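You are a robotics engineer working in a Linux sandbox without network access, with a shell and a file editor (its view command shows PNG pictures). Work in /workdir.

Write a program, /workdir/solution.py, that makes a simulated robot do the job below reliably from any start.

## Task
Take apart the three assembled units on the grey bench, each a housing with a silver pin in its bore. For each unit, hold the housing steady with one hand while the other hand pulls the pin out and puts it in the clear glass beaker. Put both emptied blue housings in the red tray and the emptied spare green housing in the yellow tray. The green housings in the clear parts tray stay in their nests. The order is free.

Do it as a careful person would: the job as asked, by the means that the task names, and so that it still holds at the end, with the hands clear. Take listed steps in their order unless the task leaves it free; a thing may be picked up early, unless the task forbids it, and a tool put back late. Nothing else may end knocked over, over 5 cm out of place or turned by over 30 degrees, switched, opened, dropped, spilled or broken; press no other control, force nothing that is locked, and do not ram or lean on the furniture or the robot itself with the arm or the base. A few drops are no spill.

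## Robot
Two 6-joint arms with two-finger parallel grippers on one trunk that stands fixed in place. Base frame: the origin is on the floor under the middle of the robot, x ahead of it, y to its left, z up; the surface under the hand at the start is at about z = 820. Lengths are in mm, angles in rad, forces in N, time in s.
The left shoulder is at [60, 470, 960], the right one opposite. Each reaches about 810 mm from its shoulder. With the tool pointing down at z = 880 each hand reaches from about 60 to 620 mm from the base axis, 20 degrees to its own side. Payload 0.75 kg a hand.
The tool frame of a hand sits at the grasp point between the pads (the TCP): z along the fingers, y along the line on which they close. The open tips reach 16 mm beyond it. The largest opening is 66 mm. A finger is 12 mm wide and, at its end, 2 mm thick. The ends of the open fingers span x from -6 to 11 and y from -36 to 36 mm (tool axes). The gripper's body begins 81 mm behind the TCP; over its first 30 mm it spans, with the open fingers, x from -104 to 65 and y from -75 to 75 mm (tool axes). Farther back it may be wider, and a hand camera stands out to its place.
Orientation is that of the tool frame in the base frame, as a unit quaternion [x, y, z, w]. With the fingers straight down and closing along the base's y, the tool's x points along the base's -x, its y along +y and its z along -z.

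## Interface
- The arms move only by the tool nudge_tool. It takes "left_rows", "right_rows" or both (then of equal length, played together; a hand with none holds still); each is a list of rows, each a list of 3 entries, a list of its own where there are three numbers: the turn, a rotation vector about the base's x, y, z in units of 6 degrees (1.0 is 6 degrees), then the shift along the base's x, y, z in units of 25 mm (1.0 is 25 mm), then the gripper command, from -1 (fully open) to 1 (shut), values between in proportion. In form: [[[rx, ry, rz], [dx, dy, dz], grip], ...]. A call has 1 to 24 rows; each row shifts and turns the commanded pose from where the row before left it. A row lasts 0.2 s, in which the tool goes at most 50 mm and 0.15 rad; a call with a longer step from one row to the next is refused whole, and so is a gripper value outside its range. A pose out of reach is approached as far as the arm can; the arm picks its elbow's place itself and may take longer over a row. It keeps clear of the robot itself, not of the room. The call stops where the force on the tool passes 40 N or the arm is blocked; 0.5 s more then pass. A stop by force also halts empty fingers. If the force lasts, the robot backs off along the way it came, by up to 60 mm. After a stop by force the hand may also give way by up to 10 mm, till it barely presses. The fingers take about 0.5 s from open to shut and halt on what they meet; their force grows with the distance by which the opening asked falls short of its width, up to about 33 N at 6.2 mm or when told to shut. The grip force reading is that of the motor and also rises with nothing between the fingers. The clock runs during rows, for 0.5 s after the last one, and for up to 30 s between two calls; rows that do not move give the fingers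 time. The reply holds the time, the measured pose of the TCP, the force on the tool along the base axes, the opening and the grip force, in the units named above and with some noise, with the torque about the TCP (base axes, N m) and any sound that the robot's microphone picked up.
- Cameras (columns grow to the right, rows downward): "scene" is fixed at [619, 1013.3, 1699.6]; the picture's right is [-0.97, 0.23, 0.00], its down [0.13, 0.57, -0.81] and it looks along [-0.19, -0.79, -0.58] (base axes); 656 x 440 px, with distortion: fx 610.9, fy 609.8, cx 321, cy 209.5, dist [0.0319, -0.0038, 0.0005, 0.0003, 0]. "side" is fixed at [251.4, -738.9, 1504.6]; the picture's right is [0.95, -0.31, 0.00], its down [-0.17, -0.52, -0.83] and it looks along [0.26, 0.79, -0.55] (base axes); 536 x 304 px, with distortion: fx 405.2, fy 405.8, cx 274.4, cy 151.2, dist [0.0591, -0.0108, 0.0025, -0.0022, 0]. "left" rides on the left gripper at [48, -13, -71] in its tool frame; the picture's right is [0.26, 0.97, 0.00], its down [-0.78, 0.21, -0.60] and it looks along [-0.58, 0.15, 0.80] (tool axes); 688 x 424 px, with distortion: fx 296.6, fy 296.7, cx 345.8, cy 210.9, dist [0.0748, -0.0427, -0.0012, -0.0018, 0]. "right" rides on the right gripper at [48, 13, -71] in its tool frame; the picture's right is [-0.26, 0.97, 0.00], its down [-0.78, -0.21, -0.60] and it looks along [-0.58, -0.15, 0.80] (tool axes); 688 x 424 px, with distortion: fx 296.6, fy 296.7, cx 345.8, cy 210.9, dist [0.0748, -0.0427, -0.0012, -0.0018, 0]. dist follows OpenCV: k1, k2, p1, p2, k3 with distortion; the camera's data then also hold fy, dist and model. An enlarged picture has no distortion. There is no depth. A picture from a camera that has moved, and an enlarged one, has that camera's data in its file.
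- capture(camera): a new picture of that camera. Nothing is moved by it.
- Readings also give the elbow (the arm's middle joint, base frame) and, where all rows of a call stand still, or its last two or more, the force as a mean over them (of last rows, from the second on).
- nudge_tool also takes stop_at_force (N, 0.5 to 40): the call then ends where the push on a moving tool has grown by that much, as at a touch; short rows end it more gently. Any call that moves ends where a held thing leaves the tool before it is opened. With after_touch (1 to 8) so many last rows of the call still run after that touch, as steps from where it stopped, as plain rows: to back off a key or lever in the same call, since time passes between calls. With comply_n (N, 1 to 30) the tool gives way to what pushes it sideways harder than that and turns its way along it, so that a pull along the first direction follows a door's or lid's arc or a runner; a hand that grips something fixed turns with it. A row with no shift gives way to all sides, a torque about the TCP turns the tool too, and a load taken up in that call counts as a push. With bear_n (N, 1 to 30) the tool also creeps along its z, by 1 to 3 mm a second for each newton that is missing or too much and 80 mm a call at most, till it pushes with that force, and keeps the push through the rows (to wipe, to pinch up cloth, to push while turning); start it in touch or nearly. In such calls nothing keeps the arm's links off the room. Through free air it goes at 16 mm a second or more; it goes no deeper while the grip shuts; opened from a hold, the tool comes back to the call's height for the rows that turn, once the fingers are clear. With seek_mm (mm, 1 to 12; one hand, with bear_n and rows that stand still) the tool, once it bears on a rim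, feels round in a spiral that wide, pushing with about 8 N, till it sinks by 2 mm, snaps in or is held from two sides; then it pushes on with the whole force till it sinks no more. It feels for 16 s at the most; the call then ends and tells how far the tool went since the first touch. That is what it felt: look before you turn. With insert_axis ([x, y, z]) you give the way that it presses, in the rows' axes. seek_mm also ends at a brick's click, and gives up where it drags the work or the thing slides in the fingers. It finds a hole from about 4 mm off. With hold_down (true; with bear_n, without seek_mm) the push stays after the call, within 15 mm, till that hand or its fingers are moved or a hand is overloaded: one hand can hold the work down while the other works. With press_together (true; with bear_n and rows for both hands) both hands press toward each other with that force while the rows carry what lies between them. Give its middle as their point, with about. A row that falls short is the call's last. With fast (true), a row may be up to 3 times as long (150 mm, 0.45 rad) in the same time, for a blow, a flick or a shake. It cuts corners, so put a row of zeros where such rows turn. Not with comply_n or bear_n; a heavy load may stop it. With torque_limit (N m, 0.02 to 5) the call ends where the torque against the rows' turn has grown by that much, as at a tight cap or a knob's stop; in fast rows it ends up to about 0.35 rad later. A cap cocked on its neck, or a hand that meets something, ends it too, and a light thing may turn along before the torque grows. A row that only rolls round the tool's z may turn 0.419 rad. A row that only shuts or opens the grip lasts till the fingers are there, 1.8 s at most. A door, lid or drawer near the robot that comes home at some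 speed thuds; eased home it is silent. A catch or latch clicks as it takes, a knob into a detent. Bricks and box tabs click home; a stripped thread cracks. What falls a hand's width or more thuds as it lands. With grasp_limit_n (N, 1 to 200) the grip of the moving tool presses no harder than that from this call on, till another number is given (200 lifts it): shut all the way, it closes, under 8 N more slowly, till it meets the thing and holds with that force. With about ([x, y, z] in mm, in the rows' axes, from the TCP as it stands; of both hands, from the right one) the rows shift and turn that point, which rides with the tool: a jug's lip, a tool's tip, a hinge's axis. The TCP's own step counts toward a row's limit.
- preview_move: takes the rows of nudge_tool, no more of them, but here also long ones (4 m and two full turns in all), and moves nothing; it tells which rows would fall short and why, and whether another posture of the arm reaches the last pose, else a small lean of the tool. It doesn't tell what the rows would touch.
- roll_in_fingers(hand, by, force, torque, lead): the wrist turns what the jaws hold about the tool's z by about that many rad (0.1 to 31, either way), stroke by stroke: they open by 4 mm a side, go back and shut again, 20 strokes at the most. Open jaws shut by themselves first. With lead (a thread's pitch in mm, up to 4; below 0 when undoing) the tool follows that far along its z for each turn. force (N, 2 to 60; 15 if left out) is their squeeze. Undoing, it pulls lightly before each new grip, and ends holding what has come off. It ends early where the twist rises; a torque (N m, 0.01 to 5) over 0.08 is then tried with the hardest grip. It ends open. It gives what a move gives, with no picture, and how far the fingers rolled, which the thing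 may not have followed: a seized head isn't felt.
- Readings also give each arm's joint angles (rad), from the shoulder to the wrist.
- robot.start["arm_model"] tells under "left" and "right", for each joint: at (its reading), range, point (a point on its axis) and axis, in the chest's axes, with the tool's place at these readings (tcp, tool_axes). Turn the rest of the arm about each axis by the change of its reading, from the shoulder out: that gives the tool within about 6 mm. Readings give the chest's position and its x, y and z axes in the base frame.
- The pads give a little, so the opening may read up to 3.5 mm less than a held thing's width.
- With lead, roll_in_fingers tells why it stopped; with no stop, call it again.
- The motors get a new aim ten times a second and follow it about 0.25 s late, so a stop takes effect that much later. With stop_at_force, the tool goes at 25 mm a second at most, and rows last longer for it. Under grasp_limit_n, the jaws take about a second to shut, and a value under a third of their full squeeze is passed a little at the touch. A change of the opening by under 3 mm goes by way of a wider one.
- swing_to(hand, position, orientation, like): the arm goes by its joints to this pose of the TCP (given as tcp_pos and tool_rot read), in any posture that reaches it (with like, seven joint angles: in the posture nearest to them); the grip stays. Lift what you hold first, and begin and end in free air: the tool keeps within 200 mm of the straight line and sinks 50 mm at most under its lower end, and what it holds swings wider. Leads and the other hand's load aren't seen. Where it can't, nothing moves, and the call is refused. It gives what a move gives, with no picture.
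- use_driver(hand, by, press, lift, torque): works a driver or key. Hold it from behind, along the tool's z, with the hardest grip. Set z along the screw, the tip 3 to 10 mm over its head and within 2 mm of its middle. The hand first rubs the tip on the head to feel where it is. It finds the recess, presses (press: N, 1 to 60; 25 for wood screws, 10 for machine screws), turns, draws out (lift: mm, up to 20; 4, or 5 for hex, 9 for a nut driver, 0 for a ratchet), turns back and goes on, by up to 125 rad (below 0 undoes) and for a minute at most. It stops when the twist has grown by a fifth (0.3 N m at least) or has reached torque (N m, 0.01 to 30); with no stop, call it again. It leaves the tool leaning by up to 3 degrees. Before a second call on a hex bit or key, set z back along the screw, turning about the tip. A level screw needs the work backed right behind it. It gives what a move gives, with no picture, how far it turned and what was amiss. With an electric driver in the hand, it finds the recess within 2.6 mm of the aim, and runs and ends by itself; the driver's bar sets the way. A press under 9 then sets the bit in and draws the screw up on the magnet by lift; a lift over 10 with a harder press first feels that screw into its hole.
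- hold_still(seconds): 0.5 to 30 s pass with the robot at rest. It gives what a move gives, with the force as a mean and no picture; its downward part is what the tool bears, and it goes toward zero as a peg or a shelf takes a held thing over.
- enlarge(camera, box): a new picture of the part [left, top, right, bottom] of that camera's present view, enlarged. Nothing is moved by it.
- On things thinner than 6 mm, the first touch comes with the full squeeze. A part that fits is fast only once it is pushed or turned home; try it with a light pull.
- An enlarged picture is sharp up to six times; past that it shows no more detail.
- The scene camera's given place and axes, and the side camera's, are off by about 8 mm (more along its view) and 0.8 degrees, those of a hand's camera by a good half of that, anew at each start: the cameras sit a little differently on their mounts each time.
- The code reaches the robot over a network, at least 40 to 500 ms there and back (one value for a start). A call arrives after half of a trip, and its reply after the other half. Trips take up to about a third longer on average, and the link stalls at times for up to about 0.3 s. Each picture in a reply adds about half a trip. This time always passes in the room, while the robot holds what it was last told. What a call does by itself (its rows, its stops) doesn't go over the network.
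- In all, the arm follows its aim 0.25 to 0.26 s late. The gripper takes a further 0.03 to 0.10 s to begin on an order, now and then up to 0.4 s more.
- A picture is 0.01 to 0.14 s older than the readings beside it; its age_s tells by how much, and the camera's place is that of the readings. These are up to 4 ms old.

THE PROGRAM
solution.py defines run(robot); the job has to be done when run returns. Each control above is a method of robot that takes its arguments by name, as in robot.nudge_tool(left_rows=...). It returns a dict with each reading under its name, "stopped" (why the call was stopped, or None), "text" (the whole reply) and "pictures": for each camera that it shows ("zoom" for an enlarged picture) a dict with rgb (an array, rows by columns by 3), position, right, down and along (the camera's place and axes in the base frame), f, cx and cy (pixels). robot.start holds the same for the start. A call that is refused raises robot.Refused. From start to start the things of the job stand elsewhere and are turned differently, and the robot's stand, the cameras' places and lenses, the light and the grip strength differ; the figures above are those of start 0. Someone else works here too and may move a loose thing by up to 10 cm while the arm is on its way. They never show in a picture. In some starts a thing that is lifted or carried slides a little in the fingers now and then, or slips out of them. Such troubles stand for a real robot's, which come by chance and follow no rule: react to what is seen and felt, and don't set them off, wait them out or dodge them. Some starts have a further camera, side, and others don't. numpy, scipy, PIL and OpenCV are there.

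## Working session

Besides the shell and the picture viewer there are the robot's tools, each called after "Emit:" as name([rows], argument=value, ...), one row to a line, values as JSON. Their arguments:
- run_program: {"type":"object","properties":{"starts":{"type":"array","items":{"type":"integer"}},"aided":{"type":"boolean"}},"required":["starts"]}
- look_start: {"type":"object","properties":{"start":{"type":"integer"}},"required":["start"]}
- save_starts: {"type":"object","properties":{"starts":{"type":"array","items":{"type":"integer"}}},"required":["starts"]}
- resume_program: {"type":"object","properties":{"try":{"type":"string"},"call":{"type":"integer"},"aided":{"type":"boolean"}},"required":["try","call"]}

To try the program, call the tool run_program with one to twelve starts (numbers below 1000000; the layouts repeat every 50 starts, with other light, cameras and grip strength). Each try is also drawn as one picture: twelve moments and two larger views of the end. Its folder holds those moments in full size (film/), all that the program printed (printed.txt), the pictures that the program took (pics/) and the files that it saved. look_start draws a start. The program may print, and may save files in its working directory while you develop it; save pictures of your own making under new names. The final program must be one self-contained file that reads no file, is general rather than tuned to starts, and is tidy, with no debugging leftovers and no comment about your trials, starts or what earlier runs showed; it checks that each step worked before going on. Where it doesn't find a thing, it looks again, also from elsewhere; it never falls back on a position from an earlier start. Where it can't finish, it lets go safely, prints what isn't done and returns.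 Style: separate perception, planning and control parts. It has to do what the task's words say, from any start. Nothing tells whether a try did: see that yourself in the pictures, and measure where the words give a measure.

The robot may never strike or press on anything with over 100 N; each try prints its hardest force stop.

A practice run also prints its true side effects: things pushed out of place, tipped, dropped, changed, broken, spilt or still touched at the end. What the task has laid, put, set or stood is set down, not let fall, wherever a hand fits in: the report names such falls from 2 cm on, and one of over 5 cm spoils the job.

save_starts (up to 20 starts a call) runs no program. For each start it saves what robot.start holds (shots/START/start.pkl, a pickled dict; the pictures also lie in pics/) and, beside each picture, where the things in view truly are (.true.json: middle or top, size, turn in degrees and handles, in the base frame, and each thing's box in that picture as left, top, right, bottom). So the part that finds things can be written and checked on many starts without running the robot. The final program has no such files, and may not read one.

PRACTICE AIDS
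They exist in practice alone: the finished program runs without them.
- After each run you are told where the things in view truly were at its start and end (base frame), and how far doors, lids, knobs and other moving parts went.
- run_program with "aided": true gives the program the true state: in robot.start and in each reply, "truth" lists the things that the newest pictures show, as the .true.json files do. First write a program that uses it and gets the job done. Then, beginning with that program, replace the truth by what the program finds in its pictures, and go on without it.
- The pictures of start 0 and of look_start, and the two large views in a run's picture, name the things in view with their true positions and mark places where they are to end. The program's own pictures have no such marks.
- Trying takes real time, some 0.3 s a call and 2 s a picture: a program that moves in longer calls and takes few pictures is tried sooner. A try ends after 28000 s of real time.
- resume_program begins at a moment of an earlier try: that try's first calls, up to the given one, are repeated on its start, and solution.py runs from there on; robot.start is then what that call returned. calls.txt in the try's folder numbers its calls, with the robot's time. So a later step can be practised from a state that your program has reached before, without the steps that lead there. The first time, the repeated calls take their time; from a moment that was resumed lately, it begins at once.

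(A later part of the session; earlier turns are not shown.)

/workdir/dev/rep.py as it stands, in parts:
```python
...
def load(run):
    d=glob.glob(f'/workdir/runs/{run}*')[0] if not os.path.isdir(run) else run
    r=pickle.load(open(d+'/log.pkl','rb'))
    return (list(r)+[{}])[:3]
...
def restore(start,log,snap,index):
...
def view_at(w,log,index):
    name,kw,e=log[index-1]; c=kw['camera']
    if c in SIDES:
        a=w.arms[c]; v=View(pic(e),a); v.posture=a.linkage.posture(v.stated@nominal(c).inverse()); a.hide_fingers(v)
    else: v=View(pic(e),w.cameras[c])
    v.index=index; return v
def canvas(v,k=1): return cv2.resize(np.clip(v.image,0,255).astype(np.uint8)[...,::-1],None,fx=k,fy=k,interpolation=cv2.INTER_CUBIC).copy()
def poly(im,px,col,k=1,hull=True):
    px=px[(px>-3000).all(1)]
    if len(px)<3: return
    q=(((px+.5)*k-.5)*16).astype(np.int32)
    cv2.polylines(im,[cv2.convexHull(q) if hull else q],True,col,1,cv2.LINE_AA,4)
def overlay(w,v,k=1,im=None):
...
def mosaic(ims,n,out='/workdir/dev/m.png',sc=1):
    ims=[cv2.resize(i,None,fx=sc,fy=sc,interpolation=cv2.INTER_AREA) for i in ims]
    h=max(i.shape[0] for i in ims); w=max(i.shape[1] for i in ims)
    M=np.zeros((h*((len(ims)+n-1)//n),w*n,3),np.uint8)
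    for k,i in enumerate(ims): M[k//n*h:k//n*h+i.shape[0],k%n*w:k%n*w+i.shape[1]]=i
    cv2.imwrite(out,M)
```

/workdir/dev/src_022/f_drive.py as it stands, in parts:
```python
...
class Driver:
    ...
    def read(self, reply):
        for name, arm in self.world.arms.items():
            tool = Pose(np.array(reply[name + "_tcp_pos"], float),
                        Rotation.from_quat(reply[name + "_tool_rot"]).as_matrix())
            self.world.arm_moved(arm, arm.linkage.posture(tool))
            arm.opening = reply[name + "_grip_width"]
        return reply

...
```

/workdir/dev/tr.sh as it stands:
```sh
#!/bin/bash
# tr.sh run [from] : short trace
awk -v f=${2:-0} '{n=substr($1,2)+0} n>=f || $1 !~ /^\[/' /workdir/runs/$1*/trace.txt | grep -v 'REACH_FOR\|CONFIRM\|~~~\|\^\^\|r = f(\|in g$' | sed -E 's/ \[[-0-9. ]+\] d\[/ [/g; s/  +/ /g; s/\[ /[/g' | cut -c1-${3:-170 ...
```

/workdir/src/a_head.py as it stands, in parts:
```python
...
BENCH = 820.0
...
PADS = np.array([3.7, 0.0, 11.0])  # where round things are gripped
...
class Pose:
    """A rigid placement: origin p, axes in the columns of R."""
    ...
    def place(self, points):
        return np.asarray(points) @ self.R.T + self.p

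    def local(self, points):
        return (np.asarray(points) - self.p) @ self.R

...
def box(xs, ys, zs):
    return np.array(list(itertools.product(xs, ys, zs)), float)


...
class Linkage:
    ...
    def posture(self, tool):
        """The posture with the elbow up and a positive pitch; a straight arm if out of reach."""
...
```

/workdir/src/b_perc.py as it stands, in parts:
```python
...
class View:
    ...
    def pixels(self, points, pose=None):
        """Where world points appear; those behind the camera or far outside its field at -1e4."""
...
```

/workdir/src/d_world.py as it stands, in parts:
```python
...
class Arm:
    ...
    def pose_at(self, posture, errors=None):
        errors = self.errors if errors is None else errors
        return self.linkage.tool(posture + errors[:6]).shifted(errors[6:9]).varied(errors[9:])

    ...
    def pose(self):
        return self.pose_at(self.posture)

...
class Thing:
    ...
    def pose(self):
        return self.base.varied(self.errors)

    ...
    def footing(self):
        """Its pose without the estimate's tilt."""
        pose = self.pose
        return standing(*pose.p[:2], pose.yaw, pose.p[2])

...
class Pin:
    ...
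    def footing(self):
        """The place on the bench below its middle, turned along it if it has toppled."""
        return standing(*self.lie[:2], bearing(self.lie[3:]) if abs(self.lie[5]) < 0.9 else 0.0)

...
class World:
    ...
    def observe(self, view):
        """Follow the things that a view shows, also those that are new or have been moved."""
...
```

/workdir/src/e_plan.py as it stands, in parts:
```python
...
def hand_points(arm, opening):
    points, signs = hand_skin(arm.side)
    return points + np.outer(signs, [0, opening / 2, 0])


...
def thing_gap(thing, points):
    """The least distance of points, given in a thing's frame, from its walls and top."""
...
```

Emit:
run_program(starts=[51,53,55,57,65,66], aided=true)

```text
start 51: the program ran to its end; ended at 579 s after 254 calls; force stops 0; side effects: blue housing was dropped, not set down; bearing housing was let fall 5 cm into its place; picture: runs/023_start51/film.png
truly, at the start (base frame, mm): bearing housing middle [360.0, -100.0, 831.0], turned -90.0 degrees; aluminium pin middle [360.0, -100.0, 848.0], turned -90.0 degrees; lab beaker middle [587.0, 35.0, 867.0], turned 171.0 degrees; bearing housing middle [360.0, 30.0, 831.0], turned -90.0 degrees; aluminium pin middle [360.0, 30.0, 848.0], turned -90.0 degrees; spare bearing housing middle [360.0, 160.0, 830.0], turned -90.0 degrees; short aluminium pin middle [360.0, 160.0, 844.0], turned -90.0 degrees; reject tray middle [601.0, -146.0, 837.0], turned -7.0 degrees; hold tray middle [611.0, 200.0, 837.0], turned -169.0 degrees; laptop power plug middle [540.0, -297.0, 865.0], turned 90.0 degrees; inspect button middle [555.0, 362.0, 880.0], slid to -0.0 (shut 0.0, open 4.0)
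truly, at the end (base frame, mm): bearing housing middle [574.0, -170.0, 835.0], turned -93.0 degrees; lab beaker middle [596.0, 21.0, 867.0], turned 178.0 degrees; bearing housing middle [620.0, -102.0, 835.0], turned -93.0 degrees; spare bearing housing middle [626.0, 202.0, 834.0], turned -90.0 degrees; short aluminium pin middle [592.0, 26.0, 907.0], turned -56.0 degrees; reject tray middle [601.0, -146.0, 837.0], turned -7.0 degrees; hold tray middle [611.0, 200.0, 837.0], turned -169.0 degrees; laptop power plug middle [540.0, -297.0, 865.0], turned 90.0 degrees; camera data plug middle [540.0, -383.0, 877.0], turned 90.0 degrees; inspect button middle [555.0, 362.0, 880.0], slid to -0.0 (shut 0.0, open 4.0); recipe dial middle [555.0, 417.0, 880.0], turned to -45.0 degrees (shut -45.0, open 45.0)
truly, parts that move: inspect button slides from 0 (shut) to 4 (open) mm: -0 at the start, -0 to -0 on the way, -0 at the end; recipe dial turns from -45 (shut) to 45 (open) degrees: -45 at the start, -45 to -45 on the way, -45 at the end; beacon switch turns from 0 (shut) to 90 (open) degrees: 90 at the start, 90 to 90 on the way, 90 at the end; camera switch turns from 0 (shut) to 90 (open) degrees: 90 at the start, 90 to 90 on the way, 90 at the end
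PINS ['r6 z87 t12', 'r13 z32 t0', 'r13 z35 t26']
['[41] SABOTAGE pin [591.1  35.4 934.7]', "[42] SOUND ['heard: thud']", '[43] SETBACK the left hand lost its load', '[62] SABOTAGE housing [ 581.5 -174.3  893.4]', '[64] SETBACK the right hand lost its load', '[89] SABOTAGE pin [553.3  29.8 940.4]', '[91] SETBACK the left hand lost its load', '[215] SABOTAGE pin [605.   22.8 933.6]', '[217] SETBACK the left hand lost its load']

start 53: the program ran to its end; ended at 1783 s after 810 calls; force stops 0; side effects: none; picture: runs/023_start53/film.png
truly, at the start (base frame, mm): bearing housing middle [360.0, -150.0, 831.0], turned -90.0 degrees; aluminium pin middle [360.0, -150.0, 848.0], turned -90.0 degrees; lab beaker middle [485.0, 1.0, 867.0], turned -91.0 degrees; bearing housing middle [360.0, -20.0, 831.0], turned -90.0 degrees; aluminium pin middle [360.0, -20.0, 848.0], turned -90.0 degrees; spare bearing housing middle [360.0, 110.0, 830.0], turned -90.0 degrees; short aluminium pin middle [360.0, 110.0, 844.0], turned -90.0 degrees; reject tray middle [514.0, -178.0, 837.0], turned -8.0 degrees; hold tray middle [594.0, 172.0, 837.0], turned -121.0 degrees; inspect button middle [555.0, 312.0, 880.0], slid to -0.0 (shut 0.0, open 4.0); laptop power plug middle [540.0, -347.0, 865.0], turned 90.0 degrees
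truly, at the end (base frame, mm): bearing housing middle [522.0, -132.0, 835.0], turned -99.0 degrees; aluminium pin middle [326.0, 70.0, 833.0], turned 55.0 degrees; lab beaker middle [493.0, 5.0, 867.0], turned -91.0 degrees; bearing housing middle [516.0, -202.0, 835.0], turned -176.0 degrees; spare bearing housing middle [573.0, 185.0, 834.0], turned -69.0 degrees; reject tray middle [514.0, -178.0, 837.0], turned -8.0 degrees; hold tray middle [594.0, 172.0, 837.0], turned -121.0 degrees; laptop power plug middle [540.0, -347.0, 865.0], turned 90.0 degrees; camera data plug middle [540.0, -433.0, 877.0], turned 90.0 degrees; inspect button middle [555.0, 312.0, 880.0], slid to -0.0 (shut 0.0, open 4.0); recipe dial middle [555.0, 367.0, 880.0], turned to -45.0 degrees (shut -45.0, open 45.0)
truly, parts that move: inspect button slides from 0 (shut) to 4 (open) mm: -0 at the start, -0 to -0 on the way, -0 at the end; recipe dial turns from -45 (shut) to 45 (open) degrees: -45 at the start, -45 to -45 on the way, -45 at the end; beacon switch turns from 0 (shut) to 90 (open) degrees: 90 at the start, 90 to 90 on the way, 90 at the end; camera switch turns from 0 (shut) to 90 (open) degrees: 90 at the start, 90 to 90 on the way, 90 at the end
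Not done: a pin fell and is not in the beaker
Not done: a pin fell and is not in the beaker
PINS ['r4 z17 t90', 'r175 z13 t90', 'r308 z-762 t90']
['[44] SABOTAGE pin [433.1  16.  935.7]', "[45] SOUND ['heard: thud']", '[46] SETBACK the left hand lost its load', '[96] SETBACK the left hand did not get to its place', '[126] SETBACK the left hand did not get to its place', '[181] SETBACK the left hand did not get to its place', '[235] SETBACK the left hand did not get to its place', '[259] SABOTAGE housing [ 367.7 -152.6  865.6]', '[261] SETBACK the right hand lost its load', '[314] SABOTAGE pin [436.4  -9.5 951.7]', "[315] SOUND ['heard: thud']", '[316] SETBACK the left hand lost its load', '[339] SETBACK the left hand lost its load', '[362] SABOTAGE pin [ 161.2  316.4 1026.9]', "[363] SOUND ['heard: thud, thud']", '[364] SETBACK the left hand lost its load', '[409] SETBACK the left hand did not get to its place', '[464] SETBACK the left hand did not get to its place', '[518] SETBACK the left hand did not get to its place', '[572] SETBACK the left hand did not get to its place', '[708] SETBACK the left hand did not get to its place', '[738] SETBACK the left hand did not get to its place', '[769] SETBACK the left hand did not get to its place', '[800] SETBACK the left hand did not get to its place']

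start 55: the program ran to its end; ended at 908 s after 416 calls; force stops 0; side effects: none; picture: runs/023_start55/film.png
truly, at the start (base frame, mm): bearing housing middle [410.0, -200.0, 831.0], turned -90.0 degrees; aluminium pin middle [410.0, -200.0, 848.0], turned -90.0 degrees; lab beaker middle [555.0, -60.0, 867.0], turned -72.0 degrees; bearing housing middle [410.0, -70.0, 831.0], turned -90.0 degrees; aluminium pin middle [410.0, -70.0, 848.0], turned -90.0 degrees; spare bearing housing middle [410.0, 60.0, 830.0], turned -90.0 degrees; short aluminium pin middle [410.0, 60.0, 844.0], turned -90.0 degrees; reject tray middle [622.0, -239.0, 837.0], turned -156.0 degrees; hold tray middle [633.0, 156.0, 837.0], turned 95.0 degrees; laptop power plug middle [590.0, -397.0, 865.0], turned 90.0 degrees; inspect button middle [605.0, 262.0, 880.0], slid to -0.0 (shut 0.0, open 4.0)
truly, at the end (base frame, mm): bearing housing middle [636.0, -265.0, 835.0], turned -133.0 degrees; aluminium pin middle [561.0, -70.0, 891.0], turned 130.0 degrees; lab beaker middle [544.0, -59.0, 867.0], turned -80.0 degrees; bearing housing middle [604.0, -201.0, 835.0], turned -61.0 degrees; aluminium pin middle [546.0, -61.0, 850.0], turned -90.0 degrees; spare bearing housing middle [608.0, 155.0, 834.0], turned -76.0 degrees; short aluminium pin middle [530.0, -74.0, 883.0], turned 47.0 degrees; reject tray middle [623.0, -243.0, 837.0], turned -155.0 degrees; hold tray middle [633.0, 156.0, 837.0], turned 95.0 degrees
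truly, parts that move: inspect button slides from 0 (shut) to 4 (open) mm: -0 at the start, -0 to -0 on the way, -0 at the end; recipe dial turns from -45 (shut) to 45 (open) degrees: -45 at the start, -45 to -45 on the way, -45 at the end; beacon switch turns from 0 (shut) to 90 (open) degrees: 90 at the start, 90 to 90 on the way, 90 at the end; camera switch turns from 0 (shut) to 90 (open) degrees: 90 at the start, 90 to 90 on the way, 90 at the end
PINS ['r20 z71 t7', 'r3 z30 t58', 'r21 z63 t179']
['[39] SABOTAGE pin [ 570.  -139.3  948.7]', "[40] SOUND ['heard: thud']", '[41] SETBACK the right hand lost its load', '[105] SETBACK the pin meets another in the beaker', "[117] SETBACK the right hand's camera does not show the beaker", '[161] SABOTAGE housing [406.1 -70.1 887.5]', '[163] SETBACK the right hand lost its load', '[217] SABOTAGE pin [488.8 -66.3 938.6]', "[218] SOUND ['heard: thud']", '[219] SETBACK the right hand lost its load', '[330] SABOTAGE pin [ 466.  -104.2  965.7]', "[331] SOUND ['heard: thud']", '[332] SETBACK the left hand lost its load']

start 57: the program ran to its end; ended at 562 s after 309 calls; force stops 0; side effects: blue housing was dropped, not set down; bearing housing was let fall 13 cm into its place; picture: runs/023_start57/film.png
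truly, at the start (base frame, mm): bearing housing middle [410.0, -100.0, 831.0], turned -90.0 degrees; aluminium pin middle [410.0, -100.0, 848.0], turned -90.0 degrees; lab beaker middle [644.0, 37.0, 867.0], turned 110.0 degrees; bearing housing middle [410.0, 30.0, 831.0], turned -90.0 degrees; aluminium pin middle [410.0, 30.0, 848.0], turned -90.0 degrees; spare bearing housing middle [410.0, 160.0, 830.0], turned -90.0 degrees; short aluminium pin middle [410.0, 160.0, 844.0], turned -90.0 degrees; reject tray middle [611.0, -134.0, 837.0], turned 160.0 degrees; hold tray middle [552.0, 216.0, 837.0], turned 163.0 degrees; inspect button middle [605.0, 362.0, 880.0], slid to -0.0 (shut 0.0, open 4.0); laptop power plug middle [590.0, -297.0, 865.0], turned 90.0 degrees; recipe dial middle [605.0, 417.0, 880.0], turned to -45.0 degrees (shut -45.0, open 45.0)
truly, at the end (base frame, mm): bearing housing middle [603.0, -169.0, 835.0], turned 35.0 degrees; lab beaker middle [645.0, 33.0, 867.0], turned 112.0 degrees; bearing housing middle [639.0, -91.0, 835.0], turned -34.0 degrees; aluminium pin middle [631.0, 39.0, 852.0], turned 130.0 degrees; spare bearing housing middle [548.0, 193.0, 834.0], turned -83.0 degrees; short aluminium pin middle [654.0, 47.0, 903.0], turned -53.0 degrees; reject tray middle [611.0, -135.0, 837.0], turned 161.0 degrees; hold tray middle [552.0, 216.0, 837.0], turned 163.0 degrees; laptop power plug middle [590.0, -297.0, 865.0], turned 90.0 degrees
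truly, parts that move: inspect button slides from 0 (shut) to 4 (open) mm: -0 at the start, -0 to -0 on the way, -0 at the end; recipe dial turns from -45 (shut) to 45 (open) degrees: -45 at the start, -45 to -45 on the way, -45 at the end; beacon switch turns from 0 (shut) to 90 (open) degrees: 90 at the start, 90 to 90 on the way, 90 at the end; camera switch turns from 0 (shut) to 90 (open) degrees: 90 at the start, 90 to 90 on the way, 90 at the end
PINS ['r17 z83 t17', 'r15 z32 t0', 'r15 z32 t0']
['[34] SABOTAGE pin [ 417.4 -101.8  850.8]', '[36] SETBACK the left hand lost its load', '[119] SABOTAGE housing [ 559.6 -154.8  965.6]', "[120] SOUND ['heard: thud']", '[121] SETBACK the right hand lost its load', '[149] SABOTAGE pin [582.5  -3.2 967.4]', "[150] SOUND ['heard: thud']", '[151] SETBACK the left hand lost its load', '[264] SABOTAGE pin [651.2  42.  915.9]', '[266] SETBACK the left hand lost its load']

start 65: the program ran to its end; ended at 760 s after 344 calls; force stops 0; side effects: bearing housing was let fall 3 cm into its place; picture: runs/023_start65/film.png
truly, at the start (base frame, mm): bearing housing middle [410.0, -200.0, 831.0], turned -90.0 degrees; aluminium pin middle [410.0, -200.0, 848.0], turned -90.0 degrees; lab beaker middle [494.0, -53.0, 867.0], turned -169.0 degrees; bearing housing middle [410.0, -70.0, 831.0], turned -90.0 degrees; aluminium pin middle [410.0, -70.0, 848.0], turned -90.0 degrees; spare bearing housing middle [410.0, 60.0, 830.0], turned -90.0 degrees; short aluminium pin middle [410.0, 60.0, 844.0], turned -90.0 degrees; reject tray middle [639.0, -205.0, 837.0], turned 73.0 degrees; hold tray middle [564.0, 103.0, 837.0], turned -70.0 degrees; laptop power plug middle [590.0, -397.0, 865.0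], turned 90.0 degrees; inspect button middle [605.0, 262.0, 880.0], slid to -0.0 (shut 0.0, open 4.0)
truly, at the end (base frame, mm): bearing housing middle [662.0, -214.0, 835.0], turned -164.0 degrees; aluminium pin middle [511.0, -58.0, 909.0], turned 1.0 degrees; lab beaker middle [495.0, -53.0, 867.0], turned -169.0 degrees; bearing housing middle [596.0, -193.0, 835.0], turned -128.0 degrees; aluminium pin middle [492.0, -50.0, 852.0], turned -107.0 degrees; spare bearing housing middle [542.0, 96.0, 834.0], turned -81.0 degrees; short aluminium pin middle [483.0, -39.0, 905.0], turned -112.0 degrees; reject tray middle [639.0, -205.0, 837.0], turned 73.0 degrees; hold tray middle [564.0, 103.0, 837.0], turned -70.0 degrees
truly, parts that move: inspect button slides from 0 (shut) to 4 (open) mm: -0 at the start, -0 to -0 on the way, -0 at the end; recipe dial turns from -45 (shut) to 45 (open) degrees: -45 at the start, -45 to -45 on the way, -45 at the end; beacon switch turns from 0 (shut) to 90 (open) degrees: 90 at the start, 90 to 90 on the way, 90 at the end; camera switch turns from 0 (shut) to 90 (open) degrees: 90 at the start, 90 to 90 on the way, 90 at the end
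PINS ['r17 z89 t9', 'r4 z32 t0', 'r18 z85 t11']
['[59] SABOTAGE pin [493.7 -48.7 932.1]', "[60] SOUND ['heard: thud']", '[61] SETBACK the right hand lost its load', '[83] SABOTAGE housing [ 600.2 -192.7  870.4]', '[85] SETBACK the right hand lost its load', '[109] SABOTAGE pin [451.4  30.8 958.2]', "[110] SOUND ['heard: thud']", '[111] SETBACK the left hand lost its load', '[226] SETBACK the right hand lost its load', '[254] SETBACK the right hand lost its load', '[310] SABOTAGE pin [488.1 -38.2 919.5]', '[312] SETBACK the left hand lost its load']

start 66: the program ran to its end; ended at 1125 s after 551 calls; force stops 1, the hardest at 40 N; side effects: blue housing was dropped, not set down; bearing housing was let fall 6 cm into its place; picture: runs/023_start66/film.png
truly, at the start (base frame, mm): bearing housing middle [410.0, -150.0, 831.0], turned -90.0 degrees; aluminium pin middle [410.0, -150.0, 848.0], turned -90.0 degrees; lab beaker middle [624.0, -8.0, 867.0], turned 22.0 degrees; bearing housing middle [410.0, -20.0, 831.0], turned -90.0 degrees; aluminium pin middle [410.0, -20.0, 848.0], turned -90.0 degrees; spare bearing housing middle [410.0, 110.0, 830.0], turned -90.0 degrees; short aluminium pin middle [410.0, 110.0, 844.0], turned -90.0 degrees; reject tray middle [673.0, -181.0, 837.0], turned -159.0 degrees; hold tray middle [557.0, 180.0, 837.0], turned 44.0 degrees
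truly, at the end (base frame, mm): bearing housing middle [640.0, -150.0, 835.0], turned -153.0 degrees; aluminium pin middle [623.0, -27.0, 852.0], turned -117.0 degrees; lab beaker middle [629.0, -12.0, 867.0], turned 14.0 degrees; bearing housing middle [671.0, -208.0, 835.0], turned -158.0 degrees; aluminium pin middle [643.0, -1.0, 852.0], turned 14.0 degrees; spare bearing housing middle [557.0, 182.0, 834.0], turned -74.0 degrees; short aluminium pin middle [622.0, 3.0, 903.0], turned -157.0 degrees; reject tray middle [673.0, -181.0, 837.0], turned -158.0 degrees; hold tray middle [557.0, 180.0, 837.0], turned 44.0 degrees
truly, parts that move: inspect button slides from 0 (shut) to 4 (open) mm: -0 at the start, -0 to -0 on the way, -0 at the end; recipe dial turns from -45 (shut) to 45 (open) degrees: -45 at the start, -45 to -45 on the way, -45 at the end; beacon switch turns from 0 (shut) to 90 (open) degrees: 90 at the start, 90 to 90 on the way, 90 at the end; camera switch turns from 0 (shut) to 90 (open) degrees: 90 at the start, 90 to 90 on the way, 90 at the end
PINS ['r16 z32 t180', 'r18 z32 t0', 'r17 z83 t20']
['[36] SABOTAGE pin [ 406.4 -117.2  897.7]', '[38] SETBACK the left hand lost its load', '[128] SABOTAGE housing [ 640.3 -148.4  878.7]', '[130] SETBACK the right hand lost its load', '[154] SABOTAGE pin [484.1  24.3 899.2]', '[156] SETBACK the left hand lost its load', '[211] STOP stopped in row 3 (right hand): the force on the tool passed its limit', '[244] SETBACK the right hand missed the housing', '[293] SABOTAGE pin [409.1 111.1 844.4]', '[295] SETBACK the left hand lost its load', '[518] SETBACK the pin meets another in the beaker']
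```

```bash
cd /workdir; for f in runs/02[01]*/trace.txt; do grep -E "^\[[0-9]+\] (PULL|DROP|TAKE_STOCK)" $f | awk '{printf "%s ", substr($2,1,1)}' | grep -o "P T D" | wc -l; done | tr '\n' ' '; echo; dev/tr.sh 023_start53 44 220 | head -40
```

```text
0 0 0 0 0 0 0 0 0 0 0 0 0 0 0 0 0 0 
[44] SABOTAGE pin [433.1 16. 935.7]
[45] SOUND ['heard: thud']
[46] SETBACK the left hand lost its load
[46] TAKE_STOCK cpu 26
[47] opening left 46.0 -> 45.9
[49] opening right 66.0 -> 65.8
[53] see fixed #53 red [5.7 -2.4] y0 | yellow? [3.4 1.3] y0 | blue [3.5 -0.9] y0 | blue [3.7 -2.7] y-1 | green [2.2 -1.6] y0 | beaker [5.4 -0.2]
[54] see fixed #54 red [5.7 -2.3] y0 | yellow [3.6 1.5] y0 | blue [3.5 -1. ] y0 | blue [3.7 -2.2] y-1 | green? [2.1 -1.6] y0 | beaker [5.3 -0.1]
[56] SEARCH_FOR cpu 28
[58] stray [434.9 14.1 820. ] 0.57 [329.9 71.1 832.5] [-8.3 5.6 0. ] [([327.0, 72.0, 833.0], 90, 55.0), ([360.0, -20.0, 848.0], 0, -90.0), ([360.0, 111.0, 844.0], 0, -90.0)]
[60] stray [470. 90. 820.] 0.13 [381.1 102.5 832.5] [0.5 10. 0. ] 
[62] stray [470. -90. 820.] 0.12 [380.9 -28. 832.5] [0.3 10. 0. ] 
[64] stray [310. 90. 820.] 0.59 [330. 71.3 832.5] [-8.2 5.8 0. ] [([327.0, 72.0, 833.0], 90, 55.0), ([360.0, -20.0, 848.0], 0, -90.0), ([360.0, 111.0, 844.0], 0, -90.0)]
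[66] stray [310. -90. 820.] 0.13 [380.8 -16. 832.5] [0.1 10. 0. ] 
[68] stray [630. 90. 820.] 0.09 [592.2 73.3 832.5] [-8.6 5.1 0. ] 
[70] stray [630. -90. 820.] 0.08 [726.2 -185.2 832.5] [-0.2 10. 0. ] 
[72] stray [470. 270. 820.] 0.15 [542.3 315.7 832.5] [-9.9 -1.4 -0. ] 
[74] stray [310. 270. 820.] 0.14 [215.5 324.5 832.5] [0. 10. 0.] 
[76] stray [470. -270. 820.] 0.16 [558.6 -359. 832.5] [-10. 0. -0.] 
[78] stray [310. -270. 820.] 0.06 [216.9 -297. 832.5] [0.1 10. 0. ] 
[80] stray [630. 270. 820.] 0.19 [591.6 315.8 832.5] [-9.7 2.3 0. ] 
[82] stray [630. -270. 820.] 0.16 [558.3 -358.7 832.5] [-10. -0. -0.] 
[82] TAKE_STOCK cpu 125
[83] see fixed #83 red [5.9 -2.3] y0 | yellow? [3.6 1.4] y0 | blue [3.5 -1.1] y0 | blue [3.9 -2.2] y-1 | green [2.2 -1.5] y0 | beaker [5.3 -0.2]
[84] see fixed #84 red [5.8 -2.5] y0 | yellow [3.6 1.2] y0 | blue [3.3 -1.4] y0 | blue [3.7 -2.4] y-1 | green [2.2 -1.6] y0 | beaker [5.2 -0.3]
[86] FETCH cpu 127
[89] see left #89 blue [3.8 -1.4] y0 | blue [4.1 -2.5] y-1 | green [2.8 -1.4] y0
[89] stray [330. 71.3 820. ] 0.57 [330.2 70.2 832.5] [-8.2 5.7 0. ] [([327.0, 72.0, 833.0], 90, 55.0), ([360.0, -20.0, 848.0], 0, -90.0), ([360.0, 111.0, 844.0], 0, -90.0)]
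[90] go left x1 1.3 [0.7 0. 1.1]
[96] go left x6 10.6 [1.9 0.9 10.4]
[96] SETBACK the left hand did not get to its place
[96] TAKE_STOCK cpu 141
[107] see fixed #107 red [6.4 -2.6] y0 | yellow [4.2 1.3] y0 | blue [3.7 -1.4] y0 | blue [4.2 -2.5] y-1 | green [2.8 -1.4] y0 | beaker [5.8 -0.4]
[108] see fixed #108 red [6.4 -2.7] y0 | yellow [4.2 1.3] y0 | blue [3.7 -1.6] y0 | blue [4.2 -2.6] y-1 | green [2.8 -1.4] y0 | beaker [5.7 -0.4]
[110] SEARCH_FOR cpu 143
[112] stray [330.2 70.2 820. ] 0.61 [330.6 71. 832.5] [-8.3 5.5 0. ] [([327.0, 72.0, 833.0], 90, 55.0), ([360.0, -20.0, 848.0], 0, -90.0), ([360.0, 111.0, 844.0], 0, -90.0)]
[112] TAKE_STOCK cpu 148
[113] see fixed #113 red [6.5 -2.5] y0 | yellow? [4.2 1.3] y0 | blue [3.7 -1.5] y0 | blue [4.2 -2.5] y-1 | green [2.8 -1.3] y0 | beaker [5.8 -0.4]
[114] see fixed #114 red [6.6 -2.6] y0 | yellow [4.2 1.4] y0 | blue [3.7 -1.6] y0 | blue [4.3 -2.6] y-1 | green [2.9 -1.2] y0 | beaker [5.7 -0.4]
[116] FETCH cpu 149
```

```bash
cd /workdir; cat > dev/t_blk.py <<'EOF'
exec(open('/workdir/dev/rep.py').read())
VERBOSE=False
start,log,snap=load(sys.argv[1]); i=int(sys.argv[2]); name=sys.argv[3]
w,v=restore(start,log,snap,i); w.observe(v); arm=w.arms[name]
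print([p.lie for p in w.strays],w.row)
for j in range(i+1,int(sys.argv[4])+1):
    n,kw,e=log[j-1]
    tool=Pose(np.array(e[name+'_tcp_pos']),Rotation.from_quat(e[name+'_tool_rot']).as_matrix()); P=arm.linkage.posture(tool); pose=arm.pose_at(P)
    pts=pose.place(hand_points(arm,e[name+'_grip_width']))
    print(j,'pads',pose.place(PADS),'z',pose.R[:,2]*10,'x',pose.R[:,0]*10,'open',e[name+'_grip_width'],'F',e[name+'_wrist_force'],'low',round(pts[:,2].min()-BENCH),[(t.kind,round(thing_gap(t,t.footing.local(pts)))) for t in w.things if thing_gap(t,t.footing.local(pts))<25],P.round(),[(t['centre']) for t in e.get('truth',[]) if 'pin' in t['name']][:1])
mosaic([overlay(w,v)],1)
EOF
OMP_NUM_THREADS=1 python dev/t_blk.py 023_start53 89 left 96
```

```text
[array([330. ,  71.3, 832.5,  -0.8,   0.6,   0. ])] [364.1 -22.3]
90 pads [306.2  87.2 859.9] z [ 6.1 -4.3 -6.7] x [ 5.4 -3.9  7.5] open 45.9 F [-5.6, 8.9, 3.5] low 33 [] [-69.  25. 118. 105.  25.  49.] [[327.0, 72.0, 833.0]]
91 pads [316.9  79.3 841.2] z [ 6.1 -4.3 -6.7] x [ 5.5 -3.8  7.4] open 45.9 F [-5.6, 9.5, 4.9] low 14 [('green', 11)] [-68.  30. 115. 111.  25.  44.] [[327.0, 72.0, 833.0]]
92 pads [317.6  79.1 840.9] z [ 6.1 -4.2 -6.7] x [ 5.5 -3.8  7.5] open 45.9 F [-4.2, 7.7, 5.5] low 13 [('green', 10)] [-68.  30. 115. 111.  25.  43.] [[327.0, 72.0, 833.0]]
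93 pads [317.7  79.6 840.3] z [ 6.1 -4.2 -6.7] x [ 5.5 -3.8  7.4] open 45.9 F [-5.9, 7.1, 3.9] low 13 [('green', 10)] [-68.  30. 115. 111.  25.  44.] [[327.0, 72.0, 833.0]]
94 pads [318.7  79.5 841. ] z [ 6.1 -4.2 -6.7] x [ 5.5 -3.8  7.4] open 45.9 F [-3.6, 8.7, 6.0] low 14 [('green', 9)] [-68.  30. 115. 110.  25.  44.] [[327.0, 72.0, 833.0]]
95 pads [319.9  79.6 841. ] z [ 6.1 -4.2 -6.7] x [ 5.5 -3.8  7.4] open 45.9 F [-4.0, 5.7, 4.3] low 14 [('green', 8)] [-68.  30. 115. 110.  25.  44.] [[327.0, 72.0, 833.0]]
96 pads [320.8  78.7 842.4] z [ 6.2 -4.3 -6.6] x [ 5.5 -3.7  7.5] open 45.9 F [1.5, -2.3, 4.2] low 15 [('green', 8)] [-68.  30. 115. 112.  25.  43.] [[327.0, 72.0, 833.0]]
```

View /workdir/runs/023_start53/film.png

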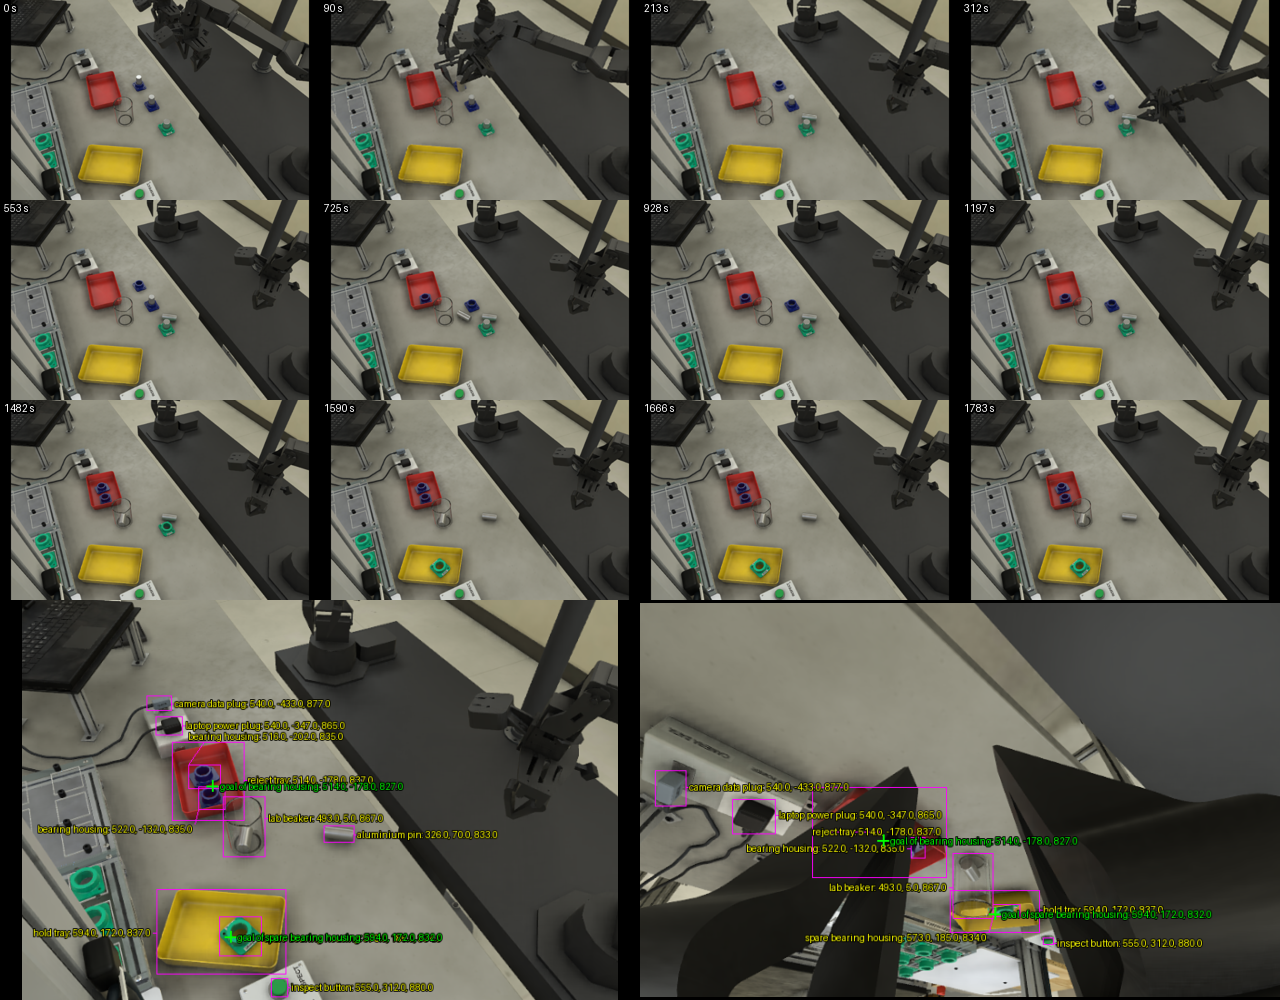

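```bash
cd /workdir; cat > dev/t_plate.py <<'EOF'
exec(open('/workdir/dev/rep.py').read())
VERBOSE=False
ims=[]
for run in ('023_start53','023_start57'):
  start,log,snap=load(run); k=[i for i in snap if log[i-1][1]['camera']=='scene'][2]
  w,v=restore(start,log,snap,k); v2=view_at(w,log,k+1); print(w.row)
  for v in (v,v2):
    im=canvas(v,1)
    for x,z,c in ((200,820,(0,0,255)),(250,820,(0,255,255)),(150,835,(0,255,0)),(200,835,(255,255,0))):
        poly(im,v.pixels(box([x],np.linspace(-500,500,11),[z])),c,1,False)
    ims.append(im)
mosaic(ims,2)
EOF
OMP_NUM_THREADS=1 python dev/t_plate.py
```

```text
[364.1 -22.3]
[416.9  29.9]
```

View /workdir/dev/m.png

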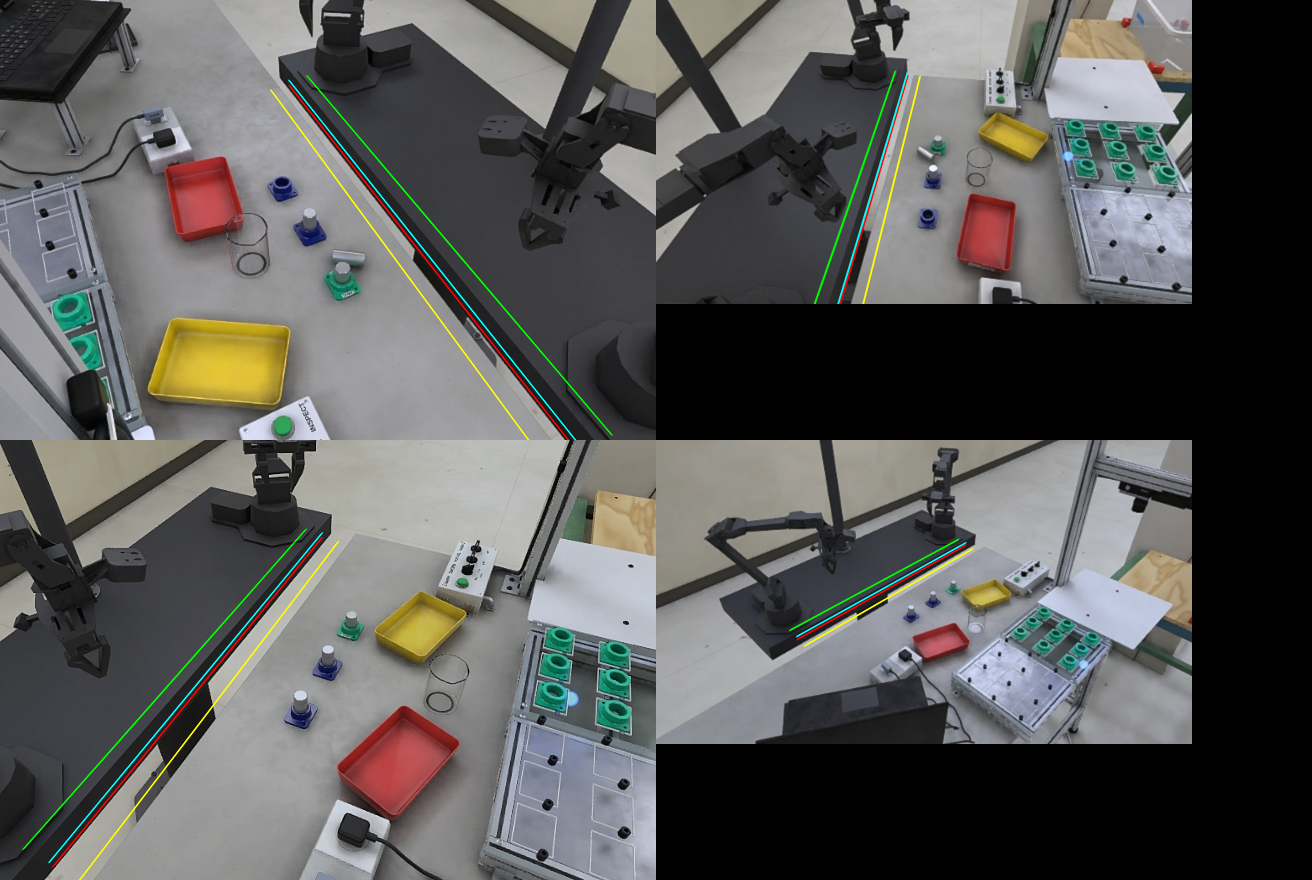

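```bash
cd /workdir; cat >> dev/t_blk.py <<'EOF'
print(log[int(sys.argv[4])-1][2]['text'][:700])
low=pts[np.argsort(pts[:,2])[:4]]; print('lowest',low,pose.local(low))
d=np.hypot(np.maximum(pts[:,0]-178,0),np.maximum(pts[:,2]-835,0)); k=d.argmin(); print('plate',d[k],pts[k],pose.local(pts[k]))
EOF
OMP_NUM_THREADS=1 python dev/t_blk.py 023_start53 89 left 96 | tail -n +9; dev/tr.sh 023_start53 690 150 | grep "go left\|stray" | head; python - <<'EOF'
from PIL import Image
import glob
f=sorted(glob.glob('/workdir/runs/023_start53/film/*'));print(f)
EOF
```

```text
time: 253.5
left_tcp_pos: [306.7, 79.9, 848.1]
left_tool_rot: [0.867, -0.27, 0.396, 0.134]
left_wrist_force: [1.5, -2.3, 4.2]
left_ft_torque: [0.03, 0.38, -0.19]
left_grip_width: 45.9
left_gripper_force: 0.0
left_joint angles: [1.18, 0.332, 0.0, 2.201, -1.95, 0.443, -0.75]
left_elbow: [120.2, 327.0, 1223.9]
right_tcp_pos: [183.8, -294.0, 1059.9]
right_tool_rot: [-0.461, 0.885, 0.028, 0.058]
right_wrist_force: [0.7, -0.3, -0.2]
right_ft_torque: [0.02, -0.01, 0.02]
right_grip_width: 65.8
right_gripper_force: 0.1
right_joint angles: [0.962, -0.565, 0.0, 2.094, -0.003, 1.484, 0.0]
right_elbow: [-1.2, -562.6, 1243.4]
left joints allow a turn about the tool's z of: [2.269, -0.175]
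chest position: 
lowest [[334.4  97.2 835.1]
 [308.4  59.3 835.1]
 [333.8  99.7 835.8]
 [305.8  58.9 835.9]] [[ -1.3 -23.   16.4]
 [ -1.3  22.9  16.4]
 [ -2.  -24.7  14.5]
 [ -2.   24.7  14.5]]
plate 5.262942749211671 [179.5 149.1 840.1] [-101.6   22.  -104.7]
[694] stray [329.1 71.5 820. ] 0.69 [328.2 67.6 832.5] [-8.3 5.5 0. ] [([326.0, 70.0, 833.0], 90, 55.0)]
[701] stray [328.2 67.6 820. ] 0.8 [327.6 68.5 832.5] [-8.1 5.8 0. ] [([326.0, 70.0, 833.0], 90, 55.0)]
[702] go left x1 1.9 [-0.8 -1.6 -0.4]
[708] go left x6 13.2 [-4.5 0.7 12.3]
[724] stray [327.6 68.5 820. ] 0.71 [328.9 67.5 832.5] [-8.2 5.7 0. ] [([326.0, 70.0, 833.0], 90, 55.0)]
[731] stray [328.9 67.5 820. ] 0.83 [328. 68.2 832.5] [-8.2 5.7 0. ] [([326.0, 70.0, 833.0], 90, 55.0)]
[732] go left x1 2.8 [-0.7 1.9 1.9]
[738] go left x6 12.3 [-3.7 3.2 11.3]
[754] stray [328. 68.2 820. ] 0.71 [329. 67.7 832.5] [-8.2 5.7 0. ] [([326.0, 70.0, 833.0], 90, 55.0)]
[761] stray [329. 67.7 820. ] 0.77 [327.5 67.9 832.5] [-8.1 5.9 0. ] [([326.0, 70.0, 833.0], 90, 55.0)]
['/workdir/runs/023_start53/film/00_0s.png', '/workdir/runs/023_start53/film/01_90s.png', '/workdir/runs/023_start53/film/02_213s.png', '/workdir/runs/023_start53/film/03_312s.png', '/workdir/runs/023_start53/film/04_553s.png', '/workdir/runs/023_start53/film/05_725s.png', '/workdir/runs/023_start53/film/06_928s.png', '/workdir/runs/023_start53/film/07_1197s.png', '/workdir/runs/023_start53/film/08_1482s.png', '/workdir/runs/023_start53/film/09_1590s.png', '/workdir/runs/023_start53/film/10_1666s.png', '/workdir/runs/023_start53/film/11_1783s.png']
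```

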